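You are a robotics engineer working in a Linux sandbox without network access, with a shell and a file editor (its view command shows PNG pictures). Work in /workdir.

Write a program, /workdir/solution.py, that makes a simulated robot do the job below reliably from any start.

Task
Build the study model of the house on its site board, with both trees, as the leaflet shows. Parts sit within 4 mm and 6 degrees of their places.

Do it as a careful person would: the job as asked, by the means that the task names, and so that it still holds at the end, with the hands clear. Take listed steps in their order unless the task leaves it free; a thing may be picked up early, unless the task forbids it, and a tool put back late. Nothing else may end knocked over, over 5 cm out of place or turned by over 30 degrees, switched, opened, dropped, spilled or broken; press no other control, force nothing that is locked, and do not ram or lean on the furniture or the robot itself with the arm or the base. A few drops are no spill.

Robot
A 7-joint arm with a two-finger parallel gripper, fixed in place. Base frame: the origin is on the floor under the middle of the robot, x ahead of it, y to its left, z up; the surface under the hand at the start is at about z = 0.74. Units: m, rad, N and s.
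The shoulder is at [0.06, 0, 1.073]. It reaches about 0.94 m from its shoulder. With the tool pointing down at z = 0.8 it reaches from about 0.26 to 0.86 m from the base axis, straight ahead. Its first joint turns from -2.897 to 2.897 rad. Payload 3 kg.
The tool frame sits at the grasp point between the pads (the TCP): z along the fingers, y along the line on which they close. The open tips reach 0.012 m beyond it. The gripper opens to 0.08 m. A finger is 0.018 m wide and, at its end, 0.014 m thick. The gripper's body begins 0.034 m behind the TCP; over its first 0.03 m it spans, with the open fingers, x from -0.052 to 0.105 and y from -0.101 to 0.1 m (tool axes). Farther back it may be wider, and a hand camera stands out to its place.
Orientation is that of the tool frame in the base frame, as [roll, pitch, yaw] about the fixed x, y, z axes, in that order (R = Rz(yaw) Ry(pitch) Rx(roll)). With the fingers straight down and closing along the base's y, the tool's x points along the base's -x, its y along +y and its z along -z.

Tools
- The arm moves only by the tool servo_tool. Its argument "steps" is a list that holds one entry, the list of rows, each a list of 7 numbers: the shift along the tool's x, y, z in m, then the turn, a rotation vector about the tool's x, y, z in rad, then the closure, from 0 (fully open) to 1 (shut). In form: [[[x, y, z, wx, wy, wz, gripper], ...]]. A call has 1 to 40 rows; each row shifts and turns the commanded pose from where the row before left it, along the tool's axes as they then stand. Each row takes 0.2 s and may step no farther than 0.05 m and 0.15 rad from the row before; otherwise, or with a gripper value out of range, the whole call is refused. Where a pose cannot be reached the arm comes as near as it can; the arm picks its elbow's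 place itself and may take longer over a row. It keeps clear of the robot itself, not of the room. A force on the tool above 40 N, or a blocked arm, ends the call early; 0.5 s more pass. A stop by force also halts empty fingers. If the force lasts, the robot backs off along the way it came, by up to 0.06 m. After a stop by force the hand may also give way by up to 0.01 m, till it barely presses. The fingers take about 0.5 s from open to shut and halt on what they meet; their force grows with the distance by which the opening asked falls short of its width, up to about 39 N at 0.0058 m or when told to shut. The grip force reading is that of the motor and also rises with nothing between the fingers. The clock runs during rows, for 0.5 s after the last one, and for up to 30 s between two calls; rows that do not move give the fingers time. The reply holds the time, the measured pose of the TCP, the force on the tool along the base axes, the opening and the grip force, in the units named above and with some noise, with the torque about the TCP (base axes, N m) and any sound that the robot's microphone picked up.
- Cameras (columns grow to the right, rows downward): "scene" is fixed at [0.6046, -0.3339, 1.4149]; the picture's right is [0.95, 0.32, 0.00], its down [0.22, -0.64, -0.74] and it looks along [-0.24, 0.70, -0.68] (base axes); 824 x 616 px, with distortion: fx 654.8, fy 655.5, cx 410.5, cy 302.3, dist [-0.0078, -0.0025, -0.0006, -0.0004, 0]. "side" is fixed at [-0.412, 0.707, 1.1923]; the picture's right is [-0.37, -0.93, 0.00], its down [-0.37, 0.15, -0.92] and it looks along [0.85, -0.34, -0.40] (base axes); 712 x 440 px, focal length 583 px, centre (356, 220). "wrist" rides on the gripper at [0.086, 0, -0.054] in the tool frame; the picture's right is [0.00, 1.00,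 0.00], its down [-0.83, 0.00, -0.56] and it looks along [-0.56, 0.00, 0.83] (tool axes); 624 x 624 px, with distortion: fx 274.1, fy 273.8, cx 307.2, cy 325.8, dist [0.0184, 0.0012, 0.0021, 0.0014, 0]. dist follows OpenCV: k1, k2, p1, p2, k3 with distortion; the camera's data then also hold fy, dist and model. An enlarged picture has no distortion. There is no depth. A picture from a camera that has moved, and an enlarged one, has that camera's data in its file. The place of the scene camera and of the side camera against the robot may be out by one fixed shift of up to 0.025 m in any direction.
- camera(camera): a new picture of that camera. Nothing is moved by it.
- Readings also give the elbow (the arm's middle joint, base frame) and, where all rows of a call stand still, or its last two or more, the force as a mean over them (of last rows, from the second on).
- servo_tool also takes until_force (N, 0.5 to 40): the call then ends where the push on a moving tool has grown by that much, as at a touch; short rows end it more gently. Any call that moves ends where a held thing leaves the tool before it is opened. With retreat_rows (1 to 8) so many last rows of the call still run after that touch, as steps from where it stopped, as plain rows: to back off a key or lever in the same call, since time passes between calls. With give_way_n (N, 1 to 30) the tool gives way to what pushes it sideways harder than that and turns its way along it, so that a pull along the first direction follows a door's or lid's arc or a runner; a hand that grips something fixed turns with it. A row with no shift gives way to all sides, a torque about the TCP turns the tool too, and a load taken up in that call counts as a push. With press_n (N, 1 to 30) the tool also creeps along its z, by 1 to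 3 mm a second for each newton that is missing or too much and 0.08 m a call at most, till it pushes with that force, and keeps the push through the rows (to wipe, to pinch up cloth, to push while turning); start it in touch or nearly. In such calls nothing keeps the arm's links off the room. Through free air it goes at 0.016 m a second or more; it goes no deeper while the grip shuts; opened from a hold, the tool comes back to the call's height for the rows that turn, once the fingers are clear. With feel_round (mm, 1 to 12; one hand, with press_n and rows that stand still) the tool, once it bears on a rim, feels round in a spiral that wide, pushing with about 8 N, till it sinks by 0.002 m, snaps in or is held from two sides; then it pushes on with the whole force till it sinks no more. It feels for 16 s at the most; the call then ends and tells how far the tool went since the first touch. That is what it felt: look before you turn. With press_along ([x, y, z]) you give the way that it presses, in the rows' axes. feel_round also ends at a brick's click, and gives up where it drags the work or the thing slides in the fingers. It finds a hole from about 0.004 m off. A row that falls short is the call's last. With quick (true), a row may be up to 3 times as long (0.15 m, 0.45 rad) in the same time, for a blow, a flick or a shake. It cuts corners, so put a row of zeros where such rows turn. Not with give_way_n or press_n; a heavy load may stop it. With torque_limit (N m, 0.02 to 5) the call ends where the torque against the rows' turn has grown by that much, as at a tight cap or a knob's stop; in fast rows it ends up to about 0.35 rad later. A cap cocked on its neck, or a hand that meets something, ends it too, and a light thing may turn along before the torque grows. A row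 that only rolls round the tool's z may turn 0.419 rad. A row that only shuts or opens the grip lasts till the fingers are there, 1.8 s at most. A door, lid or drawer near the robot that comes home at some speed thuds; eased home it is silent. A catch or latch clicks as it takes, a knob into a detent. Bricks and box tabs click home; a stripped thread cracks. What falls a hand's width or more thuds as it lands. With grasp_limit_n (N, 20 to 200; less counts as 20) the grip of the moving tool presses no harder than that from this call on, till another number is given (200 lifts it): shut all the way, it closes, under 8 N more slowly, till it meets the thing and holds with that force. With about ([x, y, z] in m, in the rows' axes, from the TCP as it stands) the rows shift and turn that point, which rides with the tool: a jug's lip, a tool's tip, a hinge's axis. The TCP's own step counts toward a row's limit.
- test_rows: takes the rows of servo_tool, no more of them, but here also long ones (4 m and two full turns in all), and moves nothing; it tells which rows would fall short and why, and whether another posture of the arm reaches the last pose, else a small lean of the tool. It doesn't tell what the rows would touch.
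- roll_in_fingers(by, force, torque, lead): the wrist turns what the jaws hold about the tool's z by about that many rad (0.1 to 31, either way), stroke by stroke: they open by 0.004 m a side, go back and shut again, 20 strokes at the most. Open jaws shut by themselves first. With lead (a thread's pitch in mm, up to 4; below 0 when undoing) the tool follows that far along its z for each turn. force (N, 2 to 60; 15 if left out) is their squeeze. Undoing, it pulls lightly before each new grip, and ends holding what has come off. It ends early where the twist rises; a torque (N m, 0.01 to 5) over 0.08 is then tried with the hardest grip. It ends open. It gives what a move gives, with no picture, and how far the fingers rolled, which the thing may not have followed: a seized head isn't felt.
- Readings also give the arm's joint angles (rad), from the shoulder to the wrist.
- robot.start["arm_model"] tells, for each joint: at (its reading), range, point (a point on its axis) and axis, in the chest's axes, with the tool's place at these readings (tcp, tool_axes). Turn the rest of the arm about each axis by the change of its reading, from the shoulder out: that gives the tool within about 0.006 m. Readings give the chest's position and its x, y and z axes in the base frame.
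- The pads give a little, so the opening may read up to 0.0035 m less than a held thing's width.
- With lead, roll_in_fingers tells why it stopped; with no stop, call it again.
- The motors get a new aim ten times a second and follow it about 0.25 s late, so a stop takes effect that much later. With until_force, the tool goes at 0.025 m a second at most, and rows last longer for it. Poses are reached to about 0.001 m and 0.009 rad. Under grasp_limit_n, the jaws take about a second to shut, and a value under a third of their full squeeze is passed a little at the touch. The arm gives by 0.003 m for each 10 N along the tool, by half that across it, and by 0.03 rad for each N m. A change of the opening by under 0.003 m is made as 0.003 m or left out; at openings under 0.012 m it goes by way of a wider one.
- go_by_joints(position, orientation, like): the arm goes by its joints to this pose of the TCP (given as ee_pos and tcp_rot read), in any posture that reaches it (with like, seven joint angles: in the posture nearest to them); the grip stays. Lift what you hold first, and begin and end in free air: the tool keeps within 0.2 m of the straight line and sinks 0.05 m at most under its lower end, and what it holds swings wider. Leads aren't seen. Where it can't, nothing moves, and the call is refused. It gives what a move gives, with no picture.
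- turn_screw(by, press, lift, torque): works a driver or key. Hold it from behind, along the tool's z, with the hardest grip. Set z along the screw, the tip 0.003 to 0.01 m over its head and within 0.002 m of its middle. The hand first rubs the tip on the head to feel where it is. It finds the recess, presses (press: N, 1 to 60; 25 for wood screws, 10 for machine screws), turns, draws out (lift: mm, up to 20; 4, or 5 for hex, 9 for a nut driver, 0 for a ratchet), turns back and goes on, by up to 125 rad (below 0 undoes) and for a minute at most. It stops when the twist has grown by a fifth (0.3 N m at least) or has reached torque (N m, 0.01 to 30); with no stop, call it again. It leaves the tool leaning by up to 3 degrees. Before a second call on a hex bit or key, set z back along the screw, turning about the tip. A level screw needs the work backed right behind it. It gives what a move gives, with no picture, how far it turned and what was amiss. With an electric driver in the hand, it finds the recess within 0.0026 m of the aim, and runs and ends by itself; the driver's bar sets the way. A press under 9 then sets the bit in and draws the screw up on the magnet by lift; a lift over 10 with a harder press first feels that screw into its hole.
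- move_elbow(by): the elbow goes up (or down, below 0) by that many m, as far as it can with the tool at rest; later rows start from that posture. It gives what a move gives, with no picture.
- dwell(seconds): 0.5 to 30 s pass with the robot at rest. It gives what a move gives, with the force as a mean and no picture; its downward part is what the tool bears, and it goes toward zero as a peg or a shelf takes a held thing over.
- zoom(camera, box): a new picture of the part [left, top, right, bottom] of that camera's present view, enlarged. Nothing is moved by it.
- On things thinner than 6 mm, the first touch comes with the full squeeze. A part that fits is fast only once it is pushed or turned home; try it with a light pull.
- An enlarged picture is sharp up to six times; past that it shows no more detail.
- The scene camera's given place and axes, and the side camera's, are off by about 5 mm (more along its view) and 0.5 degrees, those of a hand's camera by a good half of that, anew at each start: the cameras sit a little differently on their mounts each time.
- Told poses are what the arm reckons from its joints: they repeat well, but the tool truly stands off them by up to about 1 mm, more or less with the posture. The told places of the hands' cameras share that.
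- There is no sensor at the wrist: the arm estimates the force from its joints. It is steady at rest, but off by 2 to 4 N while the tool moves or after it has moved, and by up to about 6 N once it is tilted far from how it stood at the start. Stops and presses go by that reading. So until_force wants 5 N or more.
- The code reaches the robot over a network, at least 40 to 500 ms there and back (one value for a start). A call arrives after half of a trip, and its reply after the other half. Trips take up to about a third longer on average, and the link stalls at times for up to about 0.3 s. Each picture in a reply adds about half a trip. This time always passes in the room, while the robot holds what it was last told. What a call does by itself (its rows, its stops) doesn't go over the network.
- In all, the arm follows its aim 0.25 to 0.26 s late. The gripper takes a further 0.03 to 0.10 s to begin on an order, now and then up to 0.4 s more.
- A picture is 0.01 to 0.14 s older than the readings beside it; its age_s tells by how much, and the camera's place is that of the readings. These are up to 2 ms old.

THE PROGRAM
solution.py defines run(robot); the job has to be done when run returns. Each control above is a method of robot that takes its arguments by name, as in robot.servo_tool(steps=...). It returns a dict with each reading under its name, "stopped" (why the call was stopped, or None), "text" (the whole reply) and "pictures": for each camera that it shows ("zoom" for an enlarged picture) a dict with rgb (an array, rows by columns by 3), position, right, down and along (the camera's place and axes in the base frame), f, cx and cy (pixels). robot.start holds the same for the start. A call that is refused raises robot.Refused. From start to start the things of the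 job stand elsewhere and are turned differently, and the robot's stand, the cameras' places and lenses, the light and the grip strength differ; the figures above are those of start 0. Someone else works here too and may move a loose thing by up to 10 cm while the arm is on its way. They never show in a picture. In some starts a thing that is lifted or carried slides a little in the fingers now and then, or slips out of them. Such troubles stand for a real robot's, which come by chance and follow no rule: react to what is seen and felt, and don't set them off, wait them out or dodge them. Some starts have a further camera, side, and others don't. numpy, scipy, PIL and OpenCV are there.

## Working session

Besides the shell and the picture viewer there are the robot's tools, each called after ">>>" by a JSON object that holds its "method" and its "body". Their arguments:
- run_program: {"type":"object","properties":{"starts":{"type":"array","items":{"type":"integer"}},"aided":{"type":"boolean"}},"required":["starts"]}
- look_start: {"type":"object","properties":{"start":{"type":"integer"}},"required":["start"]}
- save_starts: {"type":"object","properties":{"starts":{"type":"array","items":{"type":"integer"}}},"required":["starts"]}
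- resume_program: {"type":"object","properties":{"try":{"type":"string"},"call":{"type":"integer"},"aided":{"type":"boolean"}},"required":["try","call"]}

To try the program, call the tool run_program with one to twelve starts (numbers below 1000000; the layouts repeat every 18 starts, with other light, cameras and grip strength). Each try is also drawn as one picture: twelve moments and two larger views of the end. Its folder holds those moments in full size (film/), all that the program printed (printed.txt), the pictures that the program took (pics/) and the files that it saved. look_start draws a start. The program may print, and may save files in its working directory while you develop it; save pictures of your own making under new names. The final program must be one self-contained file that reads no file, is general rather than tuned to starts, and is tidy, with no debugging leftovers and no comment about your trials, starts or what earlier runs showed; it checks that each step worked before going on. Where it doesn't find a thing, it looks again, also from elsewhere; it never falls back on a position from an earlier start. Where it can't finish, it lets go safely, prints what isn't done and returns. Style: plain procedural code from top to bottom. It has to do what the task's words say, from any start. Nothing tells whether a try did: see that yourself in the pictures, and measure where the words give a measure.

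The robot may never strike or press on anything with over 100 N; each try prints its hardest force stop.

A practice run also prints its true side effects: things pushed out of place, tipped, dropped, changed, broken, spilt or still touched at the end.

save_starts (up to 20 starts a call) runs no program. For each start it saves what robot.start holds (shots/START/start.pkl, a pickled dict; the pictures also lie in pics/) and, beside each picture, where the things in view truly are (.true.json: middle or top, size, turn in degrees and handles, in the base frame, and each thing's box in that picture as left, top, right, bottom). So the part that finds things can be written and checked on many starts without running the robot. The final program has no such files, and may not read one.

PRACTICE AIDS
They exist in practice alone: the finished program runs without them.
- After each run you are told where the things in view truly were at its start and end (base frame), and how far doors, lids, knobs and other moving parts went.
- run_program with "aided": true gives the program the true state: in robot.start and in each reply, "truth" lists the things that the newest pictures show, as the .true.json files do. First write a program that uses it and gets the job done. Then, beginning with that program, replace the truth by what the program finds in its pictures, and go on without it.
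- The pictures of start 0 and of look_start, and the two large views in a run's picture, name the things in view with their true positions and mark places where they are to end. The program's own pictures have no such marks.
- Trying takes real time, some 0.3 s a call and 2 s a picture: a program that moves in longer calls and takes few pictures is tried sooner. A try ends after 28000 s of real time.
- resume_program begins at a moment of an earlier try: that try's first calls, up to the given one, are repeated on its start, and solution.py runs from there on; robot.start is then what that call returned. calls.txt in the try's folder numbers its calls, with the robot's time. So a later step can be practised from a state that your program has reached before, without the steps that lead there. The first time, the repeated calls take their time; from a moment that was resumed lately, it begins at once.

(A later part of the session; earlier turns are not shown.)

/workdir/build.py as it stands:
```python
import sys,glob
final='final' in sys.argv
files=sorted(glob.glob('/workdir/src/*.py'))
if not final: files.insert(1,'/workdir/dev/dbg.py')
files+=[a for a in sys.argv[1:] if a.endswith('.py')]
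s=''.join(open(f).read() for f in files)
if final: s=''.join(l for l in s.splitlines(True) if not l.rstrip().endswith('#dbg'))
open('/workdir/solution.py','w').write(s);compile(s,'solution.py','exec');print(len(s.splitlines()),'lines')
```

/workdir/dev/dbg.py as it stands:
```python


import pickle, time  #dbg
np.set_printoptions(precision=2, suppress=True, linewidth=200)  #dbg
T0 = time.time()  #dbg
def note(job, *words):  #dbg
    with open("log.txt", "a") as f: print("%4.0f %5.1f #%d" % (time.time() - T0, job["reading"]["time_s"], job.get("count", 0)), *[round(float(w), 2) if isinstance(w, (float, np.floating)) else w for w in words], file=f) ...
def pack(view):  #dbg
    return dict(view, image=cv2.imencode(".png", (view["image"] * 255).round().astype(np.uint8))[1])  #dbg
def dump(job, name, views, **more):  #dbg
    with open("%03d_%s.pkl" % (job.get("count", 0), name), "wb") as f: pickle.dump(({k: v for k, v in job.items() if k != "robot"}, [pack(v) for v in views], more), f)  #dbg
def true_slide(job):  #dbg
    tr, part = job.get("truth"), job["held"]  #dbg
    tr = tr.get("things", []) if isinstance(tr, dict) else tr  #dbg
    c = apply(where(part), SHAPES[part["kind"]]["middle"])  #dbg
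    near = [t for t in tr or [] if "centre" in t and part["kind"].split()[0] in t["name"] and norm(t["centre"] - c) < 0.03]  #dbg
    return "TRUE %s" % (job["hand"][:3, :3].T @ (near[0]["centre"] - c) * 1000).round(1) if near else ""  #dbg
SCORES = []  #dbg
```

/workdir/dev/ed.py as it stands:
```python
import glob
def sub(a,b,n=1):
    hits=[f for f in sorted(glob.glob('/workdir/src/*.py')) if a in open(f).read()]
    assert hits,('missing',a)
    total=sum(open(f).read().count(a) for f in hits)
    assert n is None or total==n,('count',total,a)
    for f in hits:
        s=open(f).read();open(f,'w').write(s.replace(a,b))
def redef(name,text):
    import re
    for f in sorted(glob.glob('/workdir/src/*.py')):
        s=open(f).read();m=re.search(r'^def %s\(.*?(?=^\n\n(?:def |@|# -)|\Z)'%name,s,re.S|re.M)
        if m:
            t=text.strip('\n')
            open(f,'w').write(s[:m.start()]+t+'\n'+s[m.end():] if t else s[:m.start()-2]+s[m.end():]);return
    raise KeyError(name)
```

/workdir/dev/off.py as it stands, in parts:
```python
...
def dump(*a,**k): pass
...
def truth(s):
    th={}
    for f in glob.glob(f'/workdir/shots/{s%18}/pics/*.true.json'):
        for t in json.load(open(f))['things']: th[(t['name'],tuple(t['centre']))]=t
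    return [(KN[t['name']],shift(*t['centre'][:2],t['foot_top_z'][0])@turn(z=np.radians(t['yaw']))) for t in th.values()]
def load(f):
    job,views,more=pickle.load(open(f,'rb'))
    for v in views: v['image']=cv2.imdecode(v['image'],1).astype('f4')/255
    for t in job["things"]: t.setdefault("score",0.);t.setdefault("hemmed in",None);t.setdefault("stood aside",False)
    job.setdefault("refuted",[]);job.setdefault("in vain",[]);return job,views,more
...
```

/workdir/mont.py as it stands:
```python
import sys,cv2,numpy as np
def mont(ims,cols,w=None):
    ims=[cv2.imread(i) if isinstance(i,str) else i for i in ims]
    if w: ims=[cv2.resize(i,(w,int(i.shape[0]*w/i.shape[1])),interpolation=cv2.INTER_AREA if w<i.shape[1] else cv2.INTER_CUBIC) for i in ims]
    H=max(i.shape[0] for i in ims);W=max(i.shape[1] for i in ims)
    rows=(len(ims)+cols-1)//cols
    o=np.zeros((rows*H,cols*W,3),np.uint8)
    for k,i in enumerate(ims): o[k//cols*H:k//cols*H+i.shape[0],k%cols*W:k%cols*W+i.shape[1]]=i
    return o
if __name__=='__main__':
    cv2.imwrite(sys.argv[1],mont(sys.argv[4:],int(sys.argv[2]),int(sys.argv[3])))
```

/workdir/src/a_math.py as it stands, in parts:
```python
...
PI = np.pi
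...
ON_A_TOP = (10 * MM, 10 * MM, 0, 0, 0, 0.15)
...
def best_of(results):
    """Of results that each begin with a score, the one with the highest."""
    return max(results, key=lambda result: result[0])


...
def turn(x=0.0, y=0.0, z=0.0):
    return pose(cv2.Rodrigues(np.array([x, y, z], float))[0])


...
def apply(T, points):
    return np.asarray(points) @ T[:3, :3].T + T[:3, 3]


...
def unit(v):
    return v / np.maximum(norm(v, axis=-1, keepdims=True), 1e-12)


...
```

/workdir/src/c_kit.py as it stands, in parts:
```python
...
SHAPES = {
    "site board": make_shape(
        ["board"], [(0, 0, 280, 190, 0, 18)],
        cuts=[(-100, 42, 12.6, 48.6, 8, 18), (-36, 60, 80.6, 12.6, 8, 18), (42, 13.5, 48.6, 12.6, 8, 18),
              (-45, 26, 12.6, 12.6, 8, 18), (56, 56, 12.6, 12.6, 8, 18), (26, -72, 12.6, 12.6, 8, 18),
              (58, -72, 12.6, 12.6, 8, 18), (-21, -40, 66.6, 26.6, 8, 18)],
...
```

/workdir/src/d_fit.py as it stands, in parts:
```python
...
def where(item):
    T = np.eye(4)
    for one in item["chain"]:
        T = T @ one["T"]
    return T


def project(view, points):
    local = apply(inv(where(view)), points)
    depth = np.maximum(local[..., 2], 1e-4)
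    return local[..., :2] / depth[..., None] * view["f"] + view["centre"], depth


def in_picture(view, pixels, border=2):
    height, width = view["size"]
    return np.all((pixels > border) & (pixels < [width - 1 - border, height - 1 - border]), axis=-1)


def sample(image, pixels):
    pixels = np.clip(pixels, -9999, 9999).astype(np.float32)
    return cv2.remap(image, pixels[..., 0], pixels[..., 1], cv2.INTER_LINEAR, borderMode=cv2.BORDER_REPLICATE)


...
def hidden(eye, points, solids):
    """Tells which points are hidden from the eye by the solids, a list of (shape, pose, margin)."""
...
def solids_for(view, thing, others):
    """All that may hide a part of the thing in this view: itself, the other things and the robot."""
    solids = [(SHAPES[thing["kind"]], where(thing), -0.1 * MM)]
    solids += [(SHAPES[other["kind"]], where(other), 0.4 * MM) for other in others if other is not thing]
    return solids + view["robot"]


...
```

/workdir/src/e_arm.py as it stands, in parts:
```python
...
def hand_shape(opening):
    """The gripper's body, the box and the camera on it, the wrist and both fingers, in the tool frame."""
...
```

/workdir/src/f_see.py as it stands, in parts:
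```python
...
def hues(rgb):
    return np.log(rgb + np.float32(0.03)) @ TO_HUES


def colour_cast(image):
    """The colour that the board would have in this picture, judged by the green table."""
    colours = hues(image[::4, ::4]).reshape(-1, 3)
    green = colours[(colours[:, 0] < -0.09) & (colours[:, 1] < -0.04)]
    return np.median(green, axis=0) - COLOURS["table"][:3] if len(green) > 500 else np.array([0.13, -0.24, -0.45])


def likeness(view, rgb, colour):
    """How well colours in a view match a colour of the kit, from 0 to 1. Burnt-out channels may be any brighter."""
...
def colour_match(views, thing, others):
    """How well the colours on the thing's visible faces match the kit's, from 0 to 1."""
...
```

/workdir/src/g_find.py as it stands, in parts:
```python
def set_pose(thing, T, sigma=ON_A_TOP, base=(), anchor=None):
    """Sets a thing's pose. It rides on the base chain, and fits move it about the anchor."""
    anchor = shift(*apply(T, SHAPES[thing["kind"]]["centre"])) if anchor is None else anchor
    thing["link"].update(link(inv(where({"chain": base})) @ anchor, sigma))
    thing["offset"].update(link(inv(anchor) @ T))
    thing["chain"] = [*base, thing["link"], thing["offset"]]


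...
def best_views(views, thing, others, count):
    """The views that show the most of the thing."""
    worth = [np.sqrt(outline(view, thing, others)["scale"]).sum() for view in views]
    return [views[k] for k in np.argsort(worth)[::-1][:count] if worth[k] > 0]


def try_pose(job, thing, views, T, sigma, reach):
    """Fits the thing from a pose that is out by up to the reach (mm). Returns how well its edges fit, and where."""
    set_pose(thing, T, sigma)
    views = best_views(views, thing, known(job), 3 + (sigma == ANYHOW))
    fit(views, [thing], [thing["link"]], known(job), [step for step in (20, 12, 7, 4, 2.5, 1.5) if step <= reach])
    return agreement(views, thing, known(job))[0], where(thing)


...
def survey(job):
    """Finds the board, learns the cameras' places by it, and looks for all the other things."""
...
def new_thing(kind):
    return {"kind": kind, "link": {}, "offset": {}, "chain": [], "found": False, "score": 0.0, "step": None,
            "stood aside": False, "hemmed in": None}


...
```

```bash
cd /workdir; cat > t45.py <<'E'
exec(open('dev/off.py').read())
def note(*a): pass
fs=sorted(glob.glob('runs/04*/*survey.pkl')+glob.glob('runs/03[26]*/*survey.pkl')+glob.glob('runs/02[236]*/*survey.pkl')+glob.glob('runs/013*/*survey.pkl'))
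seen=set();D=[]
for f in fs:
    s=int(f.split('start')[1].split('/')[0])
    if s==86 or s in seen: continue
    seen.add(s)
    try: job,views,_=load(f)
    except Exception as e: print(f,e);continue
    for v in views: v['robot'][0]=(hand_shape(.08),)+v['robot'][0][1:];v['cast']=colour_cast(v['image'])
    th=[]
    for k,P in truth(s):
        t=new_thing(k);set_pose(t,P);t['found']=True;th.append(t)
    job['things']=th
    for t in th:
        P=where(t)
        sc,P=best_of([try_pose(job,t,views,X,ON_A_TOP,4) for X in (P,P@turn(z=PI))]);set_pose(t,P)
        bv=best_views(views,t,th,3)
        skin=SHAPES[t['kind']]['skin'];pts=apply(P,skin[:,:3]);per=[]
        for v in bv:
            eye,px=where(v)[:3,3],project(v,pts)[0]
            keep=((unit(eye-pts)*(skin[:,3:6]@P[:3,:3].T)).sum(1)>.25)&in_picture(v,px)&(skin[:,6]==skin[0,6])
            keep[keep]=~hidden(eye,pts[keep],solids_for(v,t,th))
            per.append((v['name'],hues(sample(v['image'],px[None])[0][keep])-v['cast'],colour_match([v],t,th)))
        D.append((s,t['kind'],sc,colour_match(bv,t,th),per))
pickle.dump(D,open('/tmp/col.pkl','wb'))
for d in sorted(D,key=lambda d:d[3])[:40]: print(d[0],d[1],'%.2f %.2f'%d[2:4],[(n[0],np.median(h,0).round(2).tolist() if len(h) else 0,round(c,2)) for n,h,c in d[4]])
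print(len(D))
E
python3 t45.py | cut -c1-200
```

```text
7 beam 0.93 0.57 [('w', [0.21, -0.07, -0.28], 1.0), ('s', [0.13, 0.02, -1.21], np.float64(0.42)), ('s', [0.12, 0.02, -1.21], np.float64(0.44))]
43 beam 0.92 0.65 [('w', [0.21, -0.07, -0.28], 1.0), ('s', [0.1, 0.05, -1.02], np.float64(0.53)), ('s', [0.07, 0.06, -1.0], np.float64(0.5))]
53 beam 0.92 0.76 [('w', [0.19, -0.04, -0.7], 1.0), ('s', [-0.01, 0.13, 0.06], np.float64(0.12)), ('s', [-0.0, 0.13, 0.06], np.float64(0.11))]
1 beam 0.51 0.85 [('w', [0.16, -0.1, -0.8], 1.0), ('w', [0.04, 0.0, -0.97], np.float64(0.65)), ('s', [-0.01, -0.0, -0.71], np.float64(0.62))]
37 beam 0.93 0.90 [('w', [0.21, -0.08, -0.37], 1.0), ('s', [0.18, -0.04, -1.15], np.float64(0.8)), ('s', [0.18, -0.03, -1.14], np.float64(0.81))]
53 beam 0.87 0.93 [('w', [0.21, -0.09, -0.41], 1.0), ('w', [0.18, -0.03, -0.3], 1.0), ('s', [0.1, 0.05, -0.84], np.float64(0.64))]
52 notched wall 0.86 0.94 [('w', [-0.09, 0.14, -0.23], 1.0), ('w', [-0.11, 0.17, -0.1], 1.0), ('s', [-0.15, 0.17, -0.16], np.float64(0.66))]
40 window wall 0.87 0.97 [('w', [-0.05, 0.13, -0.11], 1.0), ('s', [-0.04, 0.14, -0.13], np.float64(0.96)), ('s', [-0.03, 0.13, -0.14], np.float64(0.94))]
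1 beam 0.81 0.97 [('s', [0.01, -0.02, -0.93], np.float64(0.66)), ('w', [0.01, -0.06, -0.45], 1.0), ('w', [0.07, -0.06, -0.55], 1.0)]
0 site board 0.97 1.00 [('w', [0.0, 0.01, 0.01], 1.0), ('w', [-0.0, 0.0, -0.01], 1.0), ('s', [-0.03, 0.02, 0.02], 1.0)]
0 window wall 0.83 1.00 [('w', [-0.09, 0.16, -0.01], 1.0), ('w', [-0.09, 0.16, 0.02], 1.0), ('w', [-0.05, 0.11, -0.05], 1.0)]
0 red wall 0.80 1.00 [('w', [0.5, 0.0, -0.69], 1.0), ('w', [0.43, 0.05, -0.5], 1.0), ('s', [0.36, 0.06, -0.33], np.float64(0.97))]
0 blue wall 0.83 1.00 [('w', [-0.36, 0.28, -0.4], 1.0), ('w', [-0.38, 0.31, -0.15], 1.0), ('w', [-0.36, 0.29, -0.19], 1.0)]
0 column 0.89 1.00 [('w', [-0.02, -0.01, 0.03], 1.0), ('w', [-0.01, -0.01, 0.01], 1.0), ('w', [-0.04, 0.05, 0.23], 1.0)]
0 column 0.86 1.00 [('w', [-0.03, 0.03, 0.18], 1.0), ('w', [-0.02, -0.0, 0.04], 1.0), ('w', [-0.03, 0.02, 0.11], 1.0)]
0 column 0.84 1.00 [('w', [-0.02, -0.0, 0.08], 1.0), ('w', [-0.04, 0.04, 0.19], 1.0), ('w', [-0.0, -0.02, -0.04], 1.0)]
0 column 0.87 1.00 [('w', [-0.02, 0.02, 0.11], 1.0), ('w', [-0.01, 0.01, 0.05], 1.0), ('w', [0.0, -0.03, -0.12], 1.0)]
0 staircase 0.96 1.00 [('w', [-0.05, 0.03, 0.14], 1.0), ('w', [-0.05, 0.05, 0.23], 1.0), ('w', [-0.01, -0.02, 0.01], 1.0)]
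0 long slab 0.98 1.00 [('s', [-0.13, 0.2, -0.11], 1.0), ('s', [-0.13, 0.2, -0.12], 1.0), ('w', [-0.11, 0.21, -0.12], 1.0)]
0 terrace slab 0.91 1.00 [('w', [-0.1, 0.22, -0.0], 1.0), ('w', [-0.12, 0.22, -0.03], 1.0), ('w', [-0.11, 0.22, -0.01], 1.0)]
0 notched wall 0.89 1.00 [('w', [-0.06, 0.12, -0.08], 1.0), ('w', [-0.08, 0.16, -0.06], 1.0), ('w', [-0.1, 0.16, -0.05], 1.0)]
0 notched wall 0.83 1.00 [('w', [-0.1, 0.15, -0.15], 1.0), ('s', [-0.12, 0.18, 0.13], 1.0), ('s', [-0.12, 0.17, 0.11], 1.0)]
0 beam 0.92 1.00 [('w', [0.25, -0.1, -0.66], 1.0), ('w', [0.22, -0.09, -0.73], 1.0), ('s', [0.11, 0.03, -0.22], np.float64(0.77))]
0 beam 0.92 1.00 [('w', [0.21, -0.09, -0.37], 1.0), ('w', [0.22, -0.08, -0.36], 1.0), ('w', [0.21, -0.07, -0.83], 1.0)]
0 roof 0.87 1.00 [('w', [-0.15, 0.25, -0.74], 1.0), ('s', [-0.17, 0.23, -0.75], 1.0), ('s', [-0.16, 0.23, -0.75], 1.0)]
1 site board 0.61 1.00 [('w', [-0.13, 0.21, -0.31], 1.0), ('s', [0.01, -0.0, -0.08], 1.0), ('w', [-0.14, 0.22, -0.23], 1.0)]
1 window wall 0.75 1.00 [('w', [-0.12, 0.22, -0.32], 1.0), ('w', [-0.13, 0.21, -0.3], 1.0), ('s', [-0.09, 0.17, -0.07], 1.0)]
1 red wall 0.71 1.00 [('w', [0.11, 0.0, -0.55], 1.0), ('w', [0.28, 0.02, -0.65], 1.0), ('w', [0.26, 0.02, -0.79], 1.0)]
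1 blue wall 0.75 1.00 [('w', [-0.13, 0.22, -0.3], 1.0), ('w', [-0.13, 0.22, -0.33], 1.0), ('w', [-0.22, 0.22, -0.32], 1.0)]
1 column 0.63 1.00 [('w', [-0.14, 0.22, -0.23], 1.0), ('w', [-0.12, 0.22, -0.32], 1.0), ('s', [-0.03, 0.02, -0.05], 1.0)]
1 column 0.69 1.00 [('w', [-0.14, 0.21, -0.23], 1.0), ('s', [-0.03, 0.03, -0.08], 1.0), ('w', [-0.12, 0.2, -0.33], 1.0)]
1 column 0.65 1.00 [('w', [-0.14, 0.2, -0.24], 1.0), ('w', [-0.12, 0.22, -0.33], 1.0), ('s', [-0.02, 0.01, -0.07], 1.0)]
1 column 0.71 1.00 [('w', [-0.14, 0.18, -0.24], 1.0), ('s', [-0.01, 0.01, -0.14], 1.0), ('w', [-0.12, 0.19, -0.33], 1.0)]
1 staircase 0.59 1.00 [('s', [-0.02, 0.02, -0.07], 1.0), ('w', [-0.12, 0.22, -0.33], 1.0)]
1 long slab 0.71 1.00 [('w', [-0.14, 0.22, -0.23], 1.0), ('s', [-0.1, 0.21, -0.19], 1.0), ('w', [-0.12, 0.22, -0.32], 1.0)]
1 terrace slab 0.51 1.00 [('w', [-0.13, 0.22, -0.31], 1.0), ('s', [-0.1, 0.21, -0.15], 1.0), ('s', [-0.1, 0.22, -0.1], 1.0)]
1 notched wall 0.80 1.00 [('w', [-0.12, 0.22, -0.32], 1.0), ('w', [-0.13, 0.21, -0.3], 1.0), ('w', [-0.13, 0.22, -0.3], 1.0)]
1 notched wall 0.74 1.00 [('w', [-0.12, 0.22, -0.33], 1.0), ('w', [-0.13, 0.22, -0.31], 1.0), ('s', [-0.09, 0.18, 0.07], 1.0)]
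1 roof 0.58 1.00 [('s', [-0.15, 0.24, -0.89], np.float64(0.89)), ('w', [-0.16, 0.24, -0.71], 1.0), ('w', [-0.15, 0.23, -0.87], 1.0)]
10 site board 0.92 1.00 [('w', [-0.02, -0.01, -0.06], 1.0), ('w', [0.03, -0.03, -0.08], 1.0), ('w', [-0.02, 0.01, 0.07], 1.0)]
688
```

```bash
cd /workdir; cat > /tmp/e.py <<'E'
exec(open('/workdir/dev/ed.py').read())
redef('colour_match','''def colour_match(views, thing, others):
    """How well the colours on the thing's visible faces match the kit's, from 0 to 1.

    The fixed cameras see more glare and shade, so they count less.
    """
    skin, T, matches = SHAPES[thing["kind"]]["skin"], where(thing), [0.7]
    points = apply(T, skin[:, :3])
    for view in views:
        eye, pixels = where(view)[:3, 3], project(view, points)[0]
        keep = ((unit(eye - points) * (skin[:, 3:6] @ T[:3, :3].T)).sum(1) > 0.25) & in_picture(view, pixels)
        keep[keep] = ~hidden(eye, points[keep], solids_for(view, thing, others))
        match = likeness(view, sample(view["image"], pixels[None])[0][keep], skin[keep, 6].astype(int))
        matches += list(match) * (3 if view["name"] == "wrist" else 1)
    return min(1.0, np.mean(matches) / 0.7)
''')
E
python3 /tmp/e.py; python3 build.py; python3 -c "import solution"
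```

```text
2012 lines
```

>>> {"method": "run_program", "body": {"starts": [84,86,1,88,89,90,91,92,93,94,95,96]}}

```text
start 84: the program ran to its end; ended at 1502 s after 1209 calls; force stops 0; side effects: none; picture: runs/043_start84/film.png
truly, at the start (base frame, m): site board middle [0.527, 0.357, 0.749], turned -45.0 degrees; window wall middle [0.426, 0.607, 0.778], turned -56.0 degrees; red wall middle [0.345, 0.603, 0.778], turned -56.0 degrees; blue wall middle [0.333, 0.495, 0.778], turned -56.0 degrees; model column middle [0.686, 0.219, 0.782], turned -45.0 degrees; model column middle [0.721, 0.184, 0.782], turned -45.0 degrees; model column middle [0.725, 0.258, 0.782], turned -45.0 degrees; model column middle [0.76, 0.223, 0.782], turned -45.0 degrees; model staircase middle [0.788, 0.135, 0.778], turned 25.0 degrees; long floor slab middle [0.696, 0.086, 0.746], turned 130.0 degrees; terrace slab middle [0.191, 0.474, 0.746], turned 71.0 degrees; notched wall middle [0.391, 0.533, 0.772], turned -56.0 degrees; notched wall middle [0.286, 0.564, 0.772], turned -56.0 degrees; roof beam middle [0.375, 0.274, 0.748], turned 165.0 degrees; roof beam middle [0.502, 0.162, 0.748], turned 107.0 degrees; roof slab middle [0.641, 0.01, 0.757], turned -44.0 degrees
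truly, at the end (base frame, m): site board middle [0.527, 0.357, 0.749], turned -45.0 degrees; window wall middle [0.544, 0.425, 0.78], turned 135.0 degrees; red wall middle [0.486, 0.458, 0.78], turned 45.0 degrees; blue wall middle [0.567, 0.337, 0.78], turned -45.0 degrees; model column middle [0.514, 0.408, 0.784], turned -45.0 degrees; model column middle [0.494, 0.288, 0.784], turned 45.0 degrees; model column middle [0.607, 0.357, 0.784], turned 46.0 degrees; model column middle [0.517, 0.265, 0.784], turned 136.0 degrees; model staircase middle [0.484, 0.344, 0.786], turned -45.0 degrees; long floor slab middle [0.543, 0.401, 0.818], turned -45.0 degrees; terrace slab middle [0.531, 0.303, 0.818], turned -44.0 degrees; notched wall middle [0.497, 0.447, 0.843], turned 45.0 degrees; notched wall middle [0.575, 0.37, 0.843], turned -135.0 degrees; roof beam middle [0.547, 0.419, 0.868], turned 135.0 degrees; roof beam middle [0.526, 0.398, 0.868], turned 135.0 degrees; roof slab middle [0.537, 0.409, 0.882], turned -45.0 degrees
actions [2, 1, 1, 1, 1, 1, 1, 1, 1, 1, 1, 1, 2, 1, 1, 1, 1] time 2024 pics 313

start 86: the program ran to its end; ended at 1024 s after 943 calls; force stops 0; side effects: none; picture: runs/043_start86/film.png
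truly, at the start (base frame, m): site board middle [0.456, 0.357, 0.749], turned -45.0 degrees; window wall middle [0.274, 0.678, 0.778], turned -31.0 degrees; red wall middle [0.202, 0.64, 0.778], turned -31.0 degrees; blue wall middle [0.238, 0.536, 0.778], turned -31.0 degrees; model column middle [0.696, 0.254, 0.782], turned -27.0 degrees; model column middle [0.741, 0.231, 0.782], turned -27.0 degrees; model column middle [0.721, 0.303, 0.782], turned -27.0 degrees; model column middle [0.766, 0.28, 0.782], turned -27.0 degrees; model staircase middle [0.86, 0.226, 0.778], turned 150.0 degrees; long floor slab middle [0.651, 0.141, 0.746], turned -38.0 degrees; terrace slab middle [0.078, 0.513, 0.746], turned -135.0 degrees; notched wall middle [0.274, 0.597, 0.772], turned -31.0 degrees; notched wall middle [0.166, 0.579, 0.772], turned -31.0 degrees; roof beam middle [0.295, 0.301, 0.748], turned 122.0 degrees; roof beam middle [0.416, 0.155, 0.748], turned -24.0 degrees; roof slab middle [0.558, 0.037, 0.757], turned -46.0 degrees
truly, at the end (base frame, m): site board middle [0.456, 0.357, 0.749], turned -45.0 degrees; window wall middle [0.473, 0.426, 0.78], turned -45.0 degrees; red wall middle [0.416, 0.458, 0.78], turned 45.0 degrees; blue wall middle [0.495, 0.338, 0.78], turned 135.0 degrees; model column middle [0.423, 0.288, 0.784], turned 45.0 degrees; model column middle [0.446, 0.265, 0.784], turned 135.0 degrees; model column middle [0.443, 0.408, 0.784], turned -46.0 degrees; model column middle [0.536, 0.358, 0.784], turned 135.0 degrees; model staircase middle [0.413, 0.344, 0.786], turned -45.0 degrees; long floor slab middle [0.472, 0.402, 0.818], turned -45.0 degrees; terrace slab middle [0.46, 0.303, 0.818], turned -45.0 degrees;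 notched wall middle [0.426, 0.448, 0.843], turned 45.0 degrees; notched wall middle [0.504, 0.37, 0.843], turned -135.0 degrees; roof beam middle [0.476, 0.42, 0.868], turned -45.0 degrees; roof beam middle [0.455, 0.398, 0.868], turned -45.0 degrees; roof slab middle [0.465, 0.409, 0.882], turned -45.0 degrees
actions [1, 1, 1, 1, 1, 1, 1, 1, 1, 1, 1, 1, 1, 1, 1, 1, 1] time 1601 pics 254

start 1: the program ran to its end; ended at 4912 s after 2076 calls; force stops 0; side effects: am wall white on the floor; picture: runs/043_start1/film.png
truly, at the start (base frame, m): site board middle [0.374, 0.468, 0.749], turned -59.0 degrees; window wall middle [0.249, 0.737, 0.778], turned -71.0 degrees; red wall middle [0.169, 0.753, 0.778], turned -71.0 degrees; blue wall middle [0.131, 0.651, 0.778], turned -71.0 degrees; model column middle [0.555, 0.29, 0.782], turned -50.0 degrees; model column middle [0.587, 0.251, 0.782], turned -50.0 degrees; model column middle [0.597, 0.325, 0.782], turned -50.0 degrees; model column middle [0.629, 0.287, 0.782], turned -50.0 degrees; model staircase middle [0.667, 0.082, 0.778], turned 29.0 degrees; long floor slab middle [0.548, 0.166, 0.746], turned -47.0 degrees; terrace slab middle [0.002, 0.615, 0.746], turned -22.0 degrees; notched wall middle [0.197, 0.674, 0.772], turned -71.0 degrees; notched wall middle [0.103, 0.73, 0.772], turned -71.0 degrees; roof beam middle [0.213, 0.354, 0.748], turned -43.0 degrees; roof beam middle [0.397, 0.213, 0.748], turned -140.0 degrees; roof slab middle [0.474, 0.122, 0.757], turned -38.0 degrees
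truly, at the end (base frame, m): site board middle [0.374, 0.468, 0.749], turned -59.0 degrees; window wall middle [-0.332, 0.003, 0.006], turned -45.0 degrees; red wall middle [0.36, 0.575, 0.78], turned -149.0 degrees; blue wall middle [0.407, 0.439, 0.78], turned -59.0 degrees; model column middle [0.555, 0.29, 0.782], turned -50.0 degrees; model column middle [0.587, 0.251, 0.782], turned -50.0 degrees; model column middle [0.597, 0.325, 0.782], turned -50.0 degrees; model column middle [0.629, 0.287, 0.782], turned -50.0 degrees; model staircase middle [0.667, 0.082, 0.778], turned 29.0 degrees; long floor slab middle [0.548, 0.166, 0.746], turned -47.0 degrees; terrace slab middle [0.002, 0.615, 0.746], turned -22.0 degrees; notched wall middle [0.197, 0.674, 0.772], turned -71.0 degrees; notched wall middle [0.103, 0.73, 0.772], turned -71.0 degrees; roof beam middle [0.213, 0.354, 0.748], turned -43.0 degrees; roof beam middle [0.397, 0.213, 0.748], turned -140.0 degrees; roof slab middle [0.474, 0.122, 0.757], turned -38.0 degrees
actions [2, 1, 10, 0, 0, 0, 0, 0, 0, 0, 0, 0, 0, 0, 0, 0, 0] time 4561 pics 797
Gave up: a window wall was not found. Not done: window wall, column, column, column, column, staircase, long slab, terrace slab, notched wall, notched wall, beam, beam, roof, tree, tree.

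start 88: the program ran to its end; ended at 1207 s after 1140 calls; force stops 0; side effects: none; picture: runs/043_start88/film.png
truly, at the start (base frame, m): site board middle [0.423, 0.386, 0.749], turned -44.0 degrees; window wall middle [0.296, 0.661, 0.778], turned -58.0 degrees; red wall middle [0.214, 0.66, 0.778], turned -58.0 degrees; blue wall middle [0.199, 0.552, 0.778], turned -58.0 degrees; model column middle [0.587, 0.261, 0.782], turned -59.0 degrees; model column middle [0.612, 0.218, 0.782], turned -59.0 degrees; model column middle [0.634, 0.289, 0.782], turned -59.0 degrees; model column middle [0.659, 0.246, 0.782], turned -59.0 degrees; model staircase middle [0.721, -0.018, 0.778], turned 39.0 degrees; long floor slab middle [0.625, 0.083, 0.746], turned -45.0 degrees; terrace slab middle [0.088, 0.505, 0.746], turned -142.0 degrees; notched wall middle [0.259, 0.589, 0.772], turned -58.0 degrees; notched wall middle [0.155, 0.623, 0.772], turned -58.0 degrees; roof beam middle [0.275, 0.356, 0.748], turned -51.0 degrees; roof beam middle [0.391, 0.203, 0.748], turned -21.0 degrees; roof slab middle [0.59, -0.04, 0.757], turned -43.0 degrees
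truly, at the end (base frame, m): site board middle [0.423, 0.386, 0.749], turned -44.0 degrees; window wall middle [0.44, 0.455, 0.78], turned -44.0 degrees; red wall middle [0.382, 0.486, 0.78], turned -134.0 degrees; blue wall middle [0.463, 0.366, 0.78], turned 136.0 degrees; model column middle [0.41, 0.436, 0.784], turned -45.0 degrees; model column middle [0.502, 0.387, 0.784], turned 46.0 degrees; model column middle [0.414, 0.294, 0.784], turned 135.0 degrees; model column middle [0.392, 0.317, 0.784], turned 45.0 degrees; model staircase middle [0.38, 0.372, 0.786], turned -44.0 degrees; long floor slab middle [0.439, 0.431, 0.818], turned -44.0 degrees; terrace slab middle [0.428, 0.331, 0.818], turned -44.0 degrees; notched wall middle [0.393, 0.476, 0.843], turned 46.0 degrees; notched wall middle [0.471, 0.399, 0.843], turned 46.0 degrees; roof beam middle [0.443, 0.449, 0.868], turned -44.0 degrees; roof beam middle [0.422, 0.427, 0.868], turned -44.0 degrees; roof slab middle [0.432, 0.438, 0.882], turned 136.0 degrees
actions [1, 1, 1, 1, 1, 1, 1, 1, 2, 1, 1, 1, 1, 1, 1, 1, 1] time 1762 pics 302

start 89: the program ran to its end; ended at 1464 s after 1167 calls; force stops 0; side effects: none; picture: runs/043_start89/film.png
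truly, at the start (base frame, m): site board middle [0.532, -0.097, 0.749], turned -88.0 degrees; window wall middle [0.603, 0.189, 0.778], turned -97.0 degrees; red wall middle [0.539, 0.24, 0.778], turned -97.0 degrees; blue wall middle [0.459, 0.165, 0.778], turned -97.0 degrees; model column middle [0.488, -0.329, 0.782], turned -89.0 degrees; model column middle [0.489, -0.379, 0.782], turned -89.0 degrees; model column middle [0.543, -0.329, 0.782], turned -89.0 degrees; model column middle [0.544, -0.379, 0.782], turned -89.0 degrees; model staircase middle [0.58, -0.492, 0.778], turned -78.0 degrees; long floor slab middle [0.398, -0.398, 0.746], turned -87.0 degrees; terrace slab middle [0.344, 0.272, 0.746], turned -8.0 degrees; notched wall middle [0.529, 0.156, 0.772], turned -97.0 degrees; notched wall middle [0.469, 0.248, 0.772], turned -97.0 degrees; roof beam middle [0.379, -0.062, 0.748], turned -67.0 degrees; roof beam middle [0.3, -0.05, 0.748], turned -80.0 degrees; roof slab middle [0.314, -0.428, 0.757], turned -90.0 degrees
truly, at the end (base frame, m): site board middle [0.533, -0.097, 0.749], turned -88.0 degrees; window wall middle [0.592, -0.059, 0.78], turned 92.0 degrees; red wall middle [0.571, 0.004, 0.78], turned -178.0 degrees; blue wall middle [0.548, -0.139, 0.78], turned 92.0 degrees; model column middle [0.557, -0.051, 0.784], turned -88.0 degrees; model column middle [0.462, -0.126, 0.784], turned 1.0 degrees; model column middle [0.591, -0.151, 0.784], turned 3.0 degrees; model column middle [0.463, -0.158, 0.784], turned 92.0 degrees; model staircase middle [0.492, -0.078, 0.786], turned -88.0 degrees; long floor slab middle [0.575, -0.075, 0.818], turned -88.0 degrees; terrace slab middle [0.498, -0.14, 0.818], turned -88.0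 degrees; notched wall middle [0.573, -0.01, 0.843], turned -178.0 degrees; notched wall middle [0.577, -0.12, 0.843], turned -178.0 degrees; roof beam middle [0.56, -0.066, 0.868], turned -88.0 degrees; roof beam middle [0.59, -0.064, 0.868], turned -88.0 degrees; roof slab middle [0.576, -0.065, 0.882], turned -88.0 degrees
actions [1, 1, 1, 1, 1, 1, 1, 1, 2, 1, 1, 1, 1, 5, 1, 1, 1] time 1931 pics 298

start 90: the program ran to its end; ended at 1261 s after 1125 calls; force stops 0; side effects: none; picture: runs/043_start90/film.png
truly, at the start (base frame, m): site board middle [0.411, 0.438, 0.749], turned 139.0 degrees; window wall middle [0.241, 0.721, 0.778], turned -54.0 degrees; red wall middle [0.159, 0.715, 0.778], turned -54.0 degrees; blue wall middle [0.151, 0.606, 0.778], turned -54.0 degrees; model column middle [0.559, 0.31, 0.782], turned -47.0 degrees; model column middle [0.593, 0.274, 0.782], turned -47.0 degrees; model column middle [0.599, 0.348, 0.782], turned -47.0 degrees; model column middle [0.633, 0.312, 0.782], turned -47.0 degrees; model staircase middle [0.455, 0.181, 0.778], turned 23.0 degrees; long floor slab middle [0.584, 0.115, 0.746], turned 140.0 degrees; terrace slab middle [0.111, 0.489, 0.746], turned 142.0 degrees; notched wall middle [0.208, 0.646, 0.772], turned -54.0 degrees; notched wall middle [0.102, 0.674, 0.772], turned -54.0 degrees; roof beam middle [0.297, 0.222, 0.748], turned -50.0 degrees; roof beam middle [0.292, 0.325, 0.748], turned 112.0 degrees; roof slab middle [0.533, 0.042, 0.757], turned -45.0 degrees
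truly, at the end (base frame, m): site board middle [0.411, 0.438, 0.749], turned 139.0 degrees; window wall middle [0.398, 0.369, 0.78], turned -41.0 degrees; red wall middle [0.458, 0.34, 0.78], turned -131.0 degrees; blue wall middle [0.371, 0.456, 0.78], turned -42.0 degrees; model column middle [0.428, 0.388, 0.784], turned 49.0 degrees; model column middle [0.332, 0.433, 0.784], turned 49.0 degrees; model column middle [0.416, 0.53, 0.784], turned 49.0 degrees; model column middle [0.44, 0.509, 0.784], turned 138.0 degrees; model staircase middle [0.454, 0.454, 0.786], turned 138.0 degrees; long floor slab middle [0.399, 0.392, 0.818], turned 139.0 degrees; terrace slab middle [0.404, 0.493, 0.818], turned 138.0 degrees; notched wall middle [0.448, 0.349, 0.843], turned -131.0 degrees; notched wall middle [0.365, 0.422, 0.843], turned 49.0 degrees; roof beam middle [0.397, 0.374, 0.868], turned -41.0 degrees; roof beam middle [0.416, 0.397, 0.868], turned -41.0 degrees; roof slab middle [0.407, 0.385, 0.882], turned 139.0 degrees
actions [1, 1, 1, 1, 3, 1, 2, 1, 1, 1, 1, 1, 1, 1, 1, 2, 2] time 1778 pics 316

start 91: the program ran to its end; ended at 1146 s after 941 calls; force stops 0; side effects: none; picture: runs/043_start91/film.png
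truly, at the start (base frame, m): site board middle [0.374, 0.468, 0.749], turned -59.0 degrees; window wall middle [0.249, 0.737, 0.778], turned -71.0 degrees; red wall middle [0.169, 0.753, 0.778], turned -71.0 degrees; blue wall middle [0.131, 0.651, 0.778], turned -71.0 degrees; model column middle [0.555, 0.29, 0.782], turned -50.0 degrees; model column middle [0.587, 0.251, 0.782], turned -50.0 degrees; model column middle [0.597, 0.325, 0.782], turned -50.0 degrees; model column middle [0.629, 0.287, 0.782], turned -50.0 degrees; model staircase middle [0.667, 0.082, 0.778], turned 29.0 degrees; long floor slab middle [0.548, 0.166, 0.746], turned -47.0 degrees; terrace slab middle [0.002, 0.615, 0.746], turned -22.0 degrees; notched wall middle [0.197, 0.674, 0.772], turned -71.0 degrees; notched wall middle [0.103, 0.73, 0.772], turned -71.0 degrees; roof beam middle [0.213, 0.354, 0.748], turned -43.0 degrees; roof beam middle [0.397, 0.213, 0.748], turned -140.0 degrees; roof slab middle [0.474, 0.122, 0.757], turned -38.0 degrees
truly, at the end (base frame, m): site board middle [0.374, 0.468, 0.749], turned -59.0 degrees; window wall middle [0.408, 0.53, 0.78], turned -59.0 degrees; red wall middle [0.36, 0.575, 0.78], turned 31.0 degrees; blue wall middle [0.407, 0.439, 0.78], turned -59.0 degrees; model column middle [0.374, 0.52, 0.784], turned -59.0 degrees; model column middle [0.326, 0.409, 0.784], turned 30.0 degrees; model column middle [0.451, 0.448, 0.784], turned 31.0 degrees; model column middle [0.342, 0.381, 0.784], turned -60.0 degrees; model staircase middle [0.329, 0.466, 0.786], turned -59.0 degrees; long floor slab middle [0.4, 0.507, 0.818], turned -59.0 degrees; terrace slab middle [0.365, 0.413, 0.818], turned -60.0 degrees; notched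 wall middle [0.367, 0.563, 0.843], turned 31.0 degrees; notched wall middle [0.423, 0.469, 0.843], turned 31.0 degrees; roof beam middle [0.382, 0.509, 0.868], turned -59.0 degrees; roof beam middle [0.408, 0.524, 0.868], turned -59.0 degrees; roof slab middle [0.395, 0.516, 0.882], turned 121.0 degrees
actions [1, 1, 1, 1, 1, 1, 1, 1, 1, 1, 1, 1, 1, 1, 1, 1, 1] time 1637 pics 256

start 92: the program ran to its end; ended at 1099 s after 953 calls; force stops 0; side effects: none; picture: runs/043_start92/film.png
truly, at the start (base frame, m): site board middle [0.548, 0.39, 0.749], turned -47.0 degrees; window wall middle [0.41, 0.666, 0.778], turned -62.0 degrees; red wall middle [0.328, 0.67, 0.778], turned -62.0 degrees; blue wall middle [0.306, 0.563, 0.778], turned -62.0 degrees; model column middle [0.688, 0.209, 0.782], turned -48.0 degrees; model column middle [0.721, 0.172, 0.782], turned -48.0 degrees; model column middle [0.729, 0.246, 0.782], turned -48.0 degrees; model column middle [0.762, 0.209, 0.782], turned -48.0 degrees; model staircase middle [0.906, 0.205, 0.778], turned 103.0 degrees; long floor slab middle [0.687, 0.076, 0.746], turned -40.0 degrees; terrace slab middle [0.213, 0.486, 0.746], turned -92.0 degrees; notched wall middle [0.368, 0.596, 0.772], turned -62.0 degrees; notched wall middle [0.266, 0.637, 0.772], turned -62.0 degrees; roof beam middle [0.385, 0.301, 0.748], turned -86.0 degrees; roof beam middle [0.532, 0.168, 0.748], turned -3.0 degrees; roof slab middle [0.625, 0.014, 0.757], turned 142.0 degrees
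truly, at the end (base frame, m): site board middle [0.548, 0.39, 0.749], turned -47.0 degrees; window wall middle [0.567, 0.458, 0.78], turned -47.0 degrees; red wall middle [0.51, 0.492, 0.78], turned 43.0 degrees; blue wall middle [0.587, 0.369, 0.78], turned -47.0 degrees; model column middle [0.536, 0.441, 0.784], turned -47.0 degrees; model column middle [0.513, 0.322, 0.784], turned 43.0 degrees; model column middle [0.627, 0.388, 0.784], turned 43.0 degrees; model column middle [0.535, 0.299, 0.784], turned 133.0 degrees; model staircase middle [0.504, 0.379, 0.786], turned -47.0 degrees; long floor slab middle [0.565, 0.435, 0.818], turned -47.0 degrees; terrace slab middle [0.55, 0.335, 0.818], turned -47.0 degrees; notched wall middle [0.596, 0.402, 0.843], turned -137.0 degrees; notched wall middle [0.521, 0.483, 0.843], turned -137.0 degrees; roof beam middle [0.569, 0.453, 0.868], turned -47.0 degrees; roof beam middle [0.547, 0.432, 0.868], turned -47.0 degrees; roof slab middle [0.559, 0.443, 0.882], turned 133.0 degrees
actions [1, 1, 1, 1, 1, 1, 1, 2, 1, 1, 1, 1, 1, 1, 1, 1, 1] time 1581 pics 255

start 93: the program ran to its end; ended at 1153 s after 939 calls; force stops 0; side effects: none; picture: runs/043_start93/film.png
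truly, at the start (base frame, m): site board middle [0.451, 0.48, 0.749], turned -56.0 degrees; window wall middle [0.335, 0.736, 0.778], turned -60.0 degrees; red wall middle [0.253, 0.738, 0.778], turned -60.0 degrees; blue wall middle [0.234, 0.63, 0.778], turned -60.0 degrees; model column middle [0.603, 0.299, 0.782], turned -39.0 degrees; model column middle [0.642, 0.268, 0.782], turned -39.0 degrees; model column middle [0.637, 0.342, 0.782], turned -39.0 degrees; model column middle [0.676, 0.311, 0.782], turned -39.0 degrees; model staircase middle [0.726, 0.222, 0.778], turned 46.0 degrees; long floor slab middle [0.59, 0.207, 0.746], turned -49.0 degrees; terrace slab middle [0.157, 0.539, 0.746], turned 60.0 degrees; notched wall middle [0.295, 0.665, 0.772], turned -60.0 degrees; notched wall middle [0.193, 0.703, 0.772], turned -60.0 degrees; roof beam middle [0.277, 0.361, 0.748], turned 113.0 degrees; roof beam middle [0.397, 0.33, 0.748], turned -49.0 degrees; roof slab middle [0.557, 0.112, 0.757], turned -53.0 degrees
truly, at the end (base frame, m): site board middle [0.451, 0.48, 0.749], turned -56.0 degrees; window wall middle [0.48, 0.544, 0.78], turned -56.0 degrees; red wall middle [0.429, 0.587, 0.78], turned -146.0 degrees; blue wall middle [0.486, 0.454, 0.78], turned -56.0 degrees; model column middle [0.448, 0.532, 0.784], turned -56.0 degrees; model column middle [0.406, 0.419, 0.784], turned -56.0 degrees; model column middle [0.529, 0.466, 0.784], turned 34.0 degrees; model column middle [0.425, 0.392, 0.784], turned -56.0 degrees; model staircase middle [0.406, 0.475, 0.786], turned -56.0 degrees; long floor slab middle [0.476, 0.52, 0.818], turned -56.0 degrees; terrace slab middle [0.445, 0.426, 0.818], turned -56.0 degrees; notched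 wall middle [0.439, 0.574, 0.843], turned -146.0 degrees; notched wall middle [0.502, 0.484, 0.843], turned -146.0 degrees; roof beam middle [0.459, 0.521, 0.868], turned 124.0 degrees; roof beam middle [0.483, 0.538, 0.868], turned -56.0 degrees; roof slab middle [0.471, 0.529, 0.882], turned 124.0 degrees
actions [1, 1, 1, 1, 1, 1, 1, 1, 1, 1, 1, 1, 1, 1, 1, 1, 1] time 1646 pics 253

start 94: the program ran to its end; ended at 1410 s after 1009 calls; force stops 0; side effects: none; picture: runs/043_start94/film.png
truly, at the start (base frame, m): site board middle [0.259, 0.496, 0.749], turned -44.0 degrees; window wall middle [0.074, 0.839, 0.778], turned -22.0 degrees; red wall middle [0.01, 0.79, 0.778], turned -22.0 degrees; blue wall middle [0.062, 0.694, 0.778], turned -22.0 degrees; model column middle [0.403, 0.361, 0.782], turned -45.0 degrees; model column middle [0.438, 0.325, 0.782], turned -45.0 degrees; model column middle [0.442, 0.4, 0.782], turned -45.0 degrees; model column middle [0.477, 0.364, 0.782], turned -45.0 degrees; model staircase middle [0.655, 0.485, 0.778], turned -86.0 degrees; long floor slab middle [0.506, 0.202, 0.746], turned -46.0 degrees; terrace slab middle [-0.129, 0.666, 0.746], turned -89.0 degrees; notched wall middle [0.088, 0.759, 0.772], turned -22.0 degrees; notched wall middle [-0.016, 0.725, 0.772], turned -22.0 degrees; roof beam middle [-0.007, 0.553, 0.748], turned 136.0 degrees; roof beam middle [0.252, 0.3, 0.748], turned 133.0 degrees; roof slab middle [0.381, 0.163, 0.757], turned 128.0 degrees
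truly, at the end (base frame, m): site board middle [0.259, 0.497, 0.749], turned -44.0 degrees; window wall middle [0.274, 0.565, 0.78], turned -44.0 degrees; red wall middle [0.216, 0.596, 0.78], turned 46.0 degrees; blue wall middle [0.299, 0.478, 0.78], turned -44.0 degrees; model column middle [0.245, 0.547, 0.784], turned 136.0 degrees; model column middle [0.338, 0.499, 0.784], turned 46.0 degrees; model column middle [0.251, 0.405, 0.784], turned -44.0 degrees; model column middle [0.228, 0.427, 0.784], turned 47.0 degrees; model staircase middle [0.216, 0.482, 0.786], turned -44.0 degrees; long floor slab middle [0.274, 0.541, 0.818], turned -43.0 degrees; terrace slab middle [0.264, 0.442, 0.818], turned -43.0 degrees; notched wall middle [0.226, 0.586, 0.843], turned 47.0 degrees; notched wall middle [0.306, 0.51, 0.843], turned 46.0 degrees; roof beam middle [0.276, 0.559, 0.868], turned 136.0 degrees; roof beam middle [0.256, 0.537, 0.868], turned 136.0 degrees; roof slab middle [0.266, 0.549, 0.882], turned -44.0 degrees
actions [2, 1, 2, 1, 2, 1, 1, 1, 1, 1, 1, 1, 1, 1, 1, 1, 1] time 1820 pics 270

start 95: the program ran to its end; ended at 1158 s after 1046 calls; force stops 0; side effects: none; picture: runs/043_start95/film.png
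truly, at the start (base frame, m): site board middle [0.495, -0.032, 0.749], turned -95.0 degrees; window wall middle [0.607, 0.253, 0.778], turned -105.0 degrees; red wall middle [0.55, 0.313, 0.778], turned -105.0 degrees; blue wall middle [0.461, 0.25, 0.778], turned -105.0 degrees; model column middle [0.482, -0.282, 0.782], turned -88.0 degrees; model column middle [0.484, -0.332, 0.782], turned -88.0 degrees; model column middle [0.537, -0.279, 0.782], turned -88.0 degrees; model column middle [0.539, -0.329, 0.782], turned -88.0 degrees; model staircase middle [0.694, -0.381, 0.778], turned -6.0 degrees; long floor slab middle [0.407, -0.361, 0.746], turned -92.0 degrees; terrace slab middle [0.328, 0.235, 0.746], turned 164.0 degrees; notched wall middle [0.528, 0.232, 0.772], turned -105.0 degrees; notched wall middle [0.483, 0.331, 0.772], turned -105.0 degrees; roof beam middle [0.329, -0.01, 0.748], turned 95.0 degrees; roof beam middle [0.285, -0.041, 0.748], turned 98.0 degrees; roof slab middle [0.314, -0.304, 0.757], turned 105.0 degrees
truly, at the end (base frame, m): site board middle [0.495, -0.032, 0.749], turned -95.0 degrees; window wall middle [0.558, 0.0, 0.78], turned -95.0 degrees; red wall middle [0.545, 0.065, 0.78], turned -5.0 degrees; blue wall middle [0.505, -0.075, 0.78], turned -95.0 degrees; model column middle [0.524, 0.011, 0.784], turned -94.0 degrees; model column middle [0.421, -0.052, 0.784], turned -5.0 degrees; model column middle [0.546, -0.092, 0.784], turned -4.0 degrees; model column middle [0.418, -0.083, 0.784], turned 86.0 degrees; model staircase middle [0.456, -0.008, 0.786], turned -95.0 degrees; long floor slab middle [0.538, -0.014, 0.818], turned -95.0 degrees; terrace slab middle [0.455, -0.071, 0.818], turned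 -94.0 degrees; notched wall middle [0.544, 0.051, 0.843], turned 175.0 degrees; notched wall middle [0.535, -0.059, 0.843], turned 175.0 degrees; roof beam middle [0.554, -0.006, 0.868], turned 86.0 degrees; roof beam middle [0.525, -0.003, 0.868], turned -94.0 degrees; roof slab middle [0.54, -0.004, 0.882], turned -94.0 degrees
actions [1, 2, 1, 1, 1, 1, 1, 1, 1, 1, 1, 1, 1, 1, 1, 1, 2] time 1626 pics 273

start 96: the program ran to its end; ended at 1132 s after 1067 calls; force stops 0; side effects: none; picture: runs/043_start96/film.png
truly, at the start (base frame, m): site board middle [0.456, 0.287, 0.749], turned -52.0 degrees; window wall middle [0.316, 0.574, 0.778], turned -74.0 degrees; red wall middle [0.237, 0.595, 0.778], turned -74.0 degrees; blue wall middle [0.194, 0.494, 0.778], turned -74.0 degrees; model column middle [0.635, 0.163, 0.782], turned -46.0 degrees; model column middle [0.669, 0.128, 0.782], turned -46.0 degrees; model column middle [0.674, 0.202, 0.782], turned -46.0 degrees; model column middle [0.709, 0.166, 0.782], turned -46.0 degrees; model staircase middle [0.77, 0.007, 0.778], turned -53.0 degrees; long floor slab middle [0.634, 0.011, 0.746], turned -41.0 degrees; terrace slab middle [0.112, 0.399, 0.746], turned -54.0 degrees; notched wall middle [0.261, 0.514, 0.772], turned -74.0 degrees; notched wall middle [0.17, 0.575, 0.772], turned -74.0 degrees; roof beam middle [0.258, 0.242, 0.748], turned -26.0 degrees; roof beam middle [0.401, 0.129, 0.748], turned -46.0 degrees; roof slab middle [0.569, -0.05, 0.757], turned -53.0 degrees
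truly, at the end (base frame, m): site board middle [0.457, 0.287, 0.749], turned -52.0 degrees; window wall middle [0.482, 0.352, 0.78], turned -52.0 degrees; red wall middle [0.428, 0.391, 0.78], turned -142.0 degrees; blue wall middle [0.493, 0.263, 0.78], turned 128.0 degrees; model column middle [0.449, 0.339, 0.784], turned -52.0 degrees; model column middle [0.416, 0.222, 0.784], turned -143.0 degrees; model column middle [0.536, 0.278, 0.784], turned -142.0 degrees; model column middle [0.436, 0.197, 0.784], turned 129.0 degrees; model staircase middle [0.412, 0.279, 0.786], turned -52.0 degrees; long floor slab middle [0.478, 0.329, 0.818], turned -52.0 degrees; terrace slab middle [0.454, 0.232, 0.818], turned -52.0 degrees; notched wall middle [0.438, 0.38, 0.843], turned -142.0 degrees; notched wall middle [0.506, 0.294, 0.843], turned -142.0 degrees; roof beam middle [0.484, 0.346, 0.868], turned -52.0 degrees; roof beam middle [0.46, 0.328, 0.868], turned 128.0 degrees; roof slab middle [0.472, 0.337, 0.882], turned -52.0 degrees
actions [1, 1, 1, 1, 1, 1, 1, 1, 1, 1, 1, 1, 1, 1, 1, 1, 1] time 1717 pics 294
```

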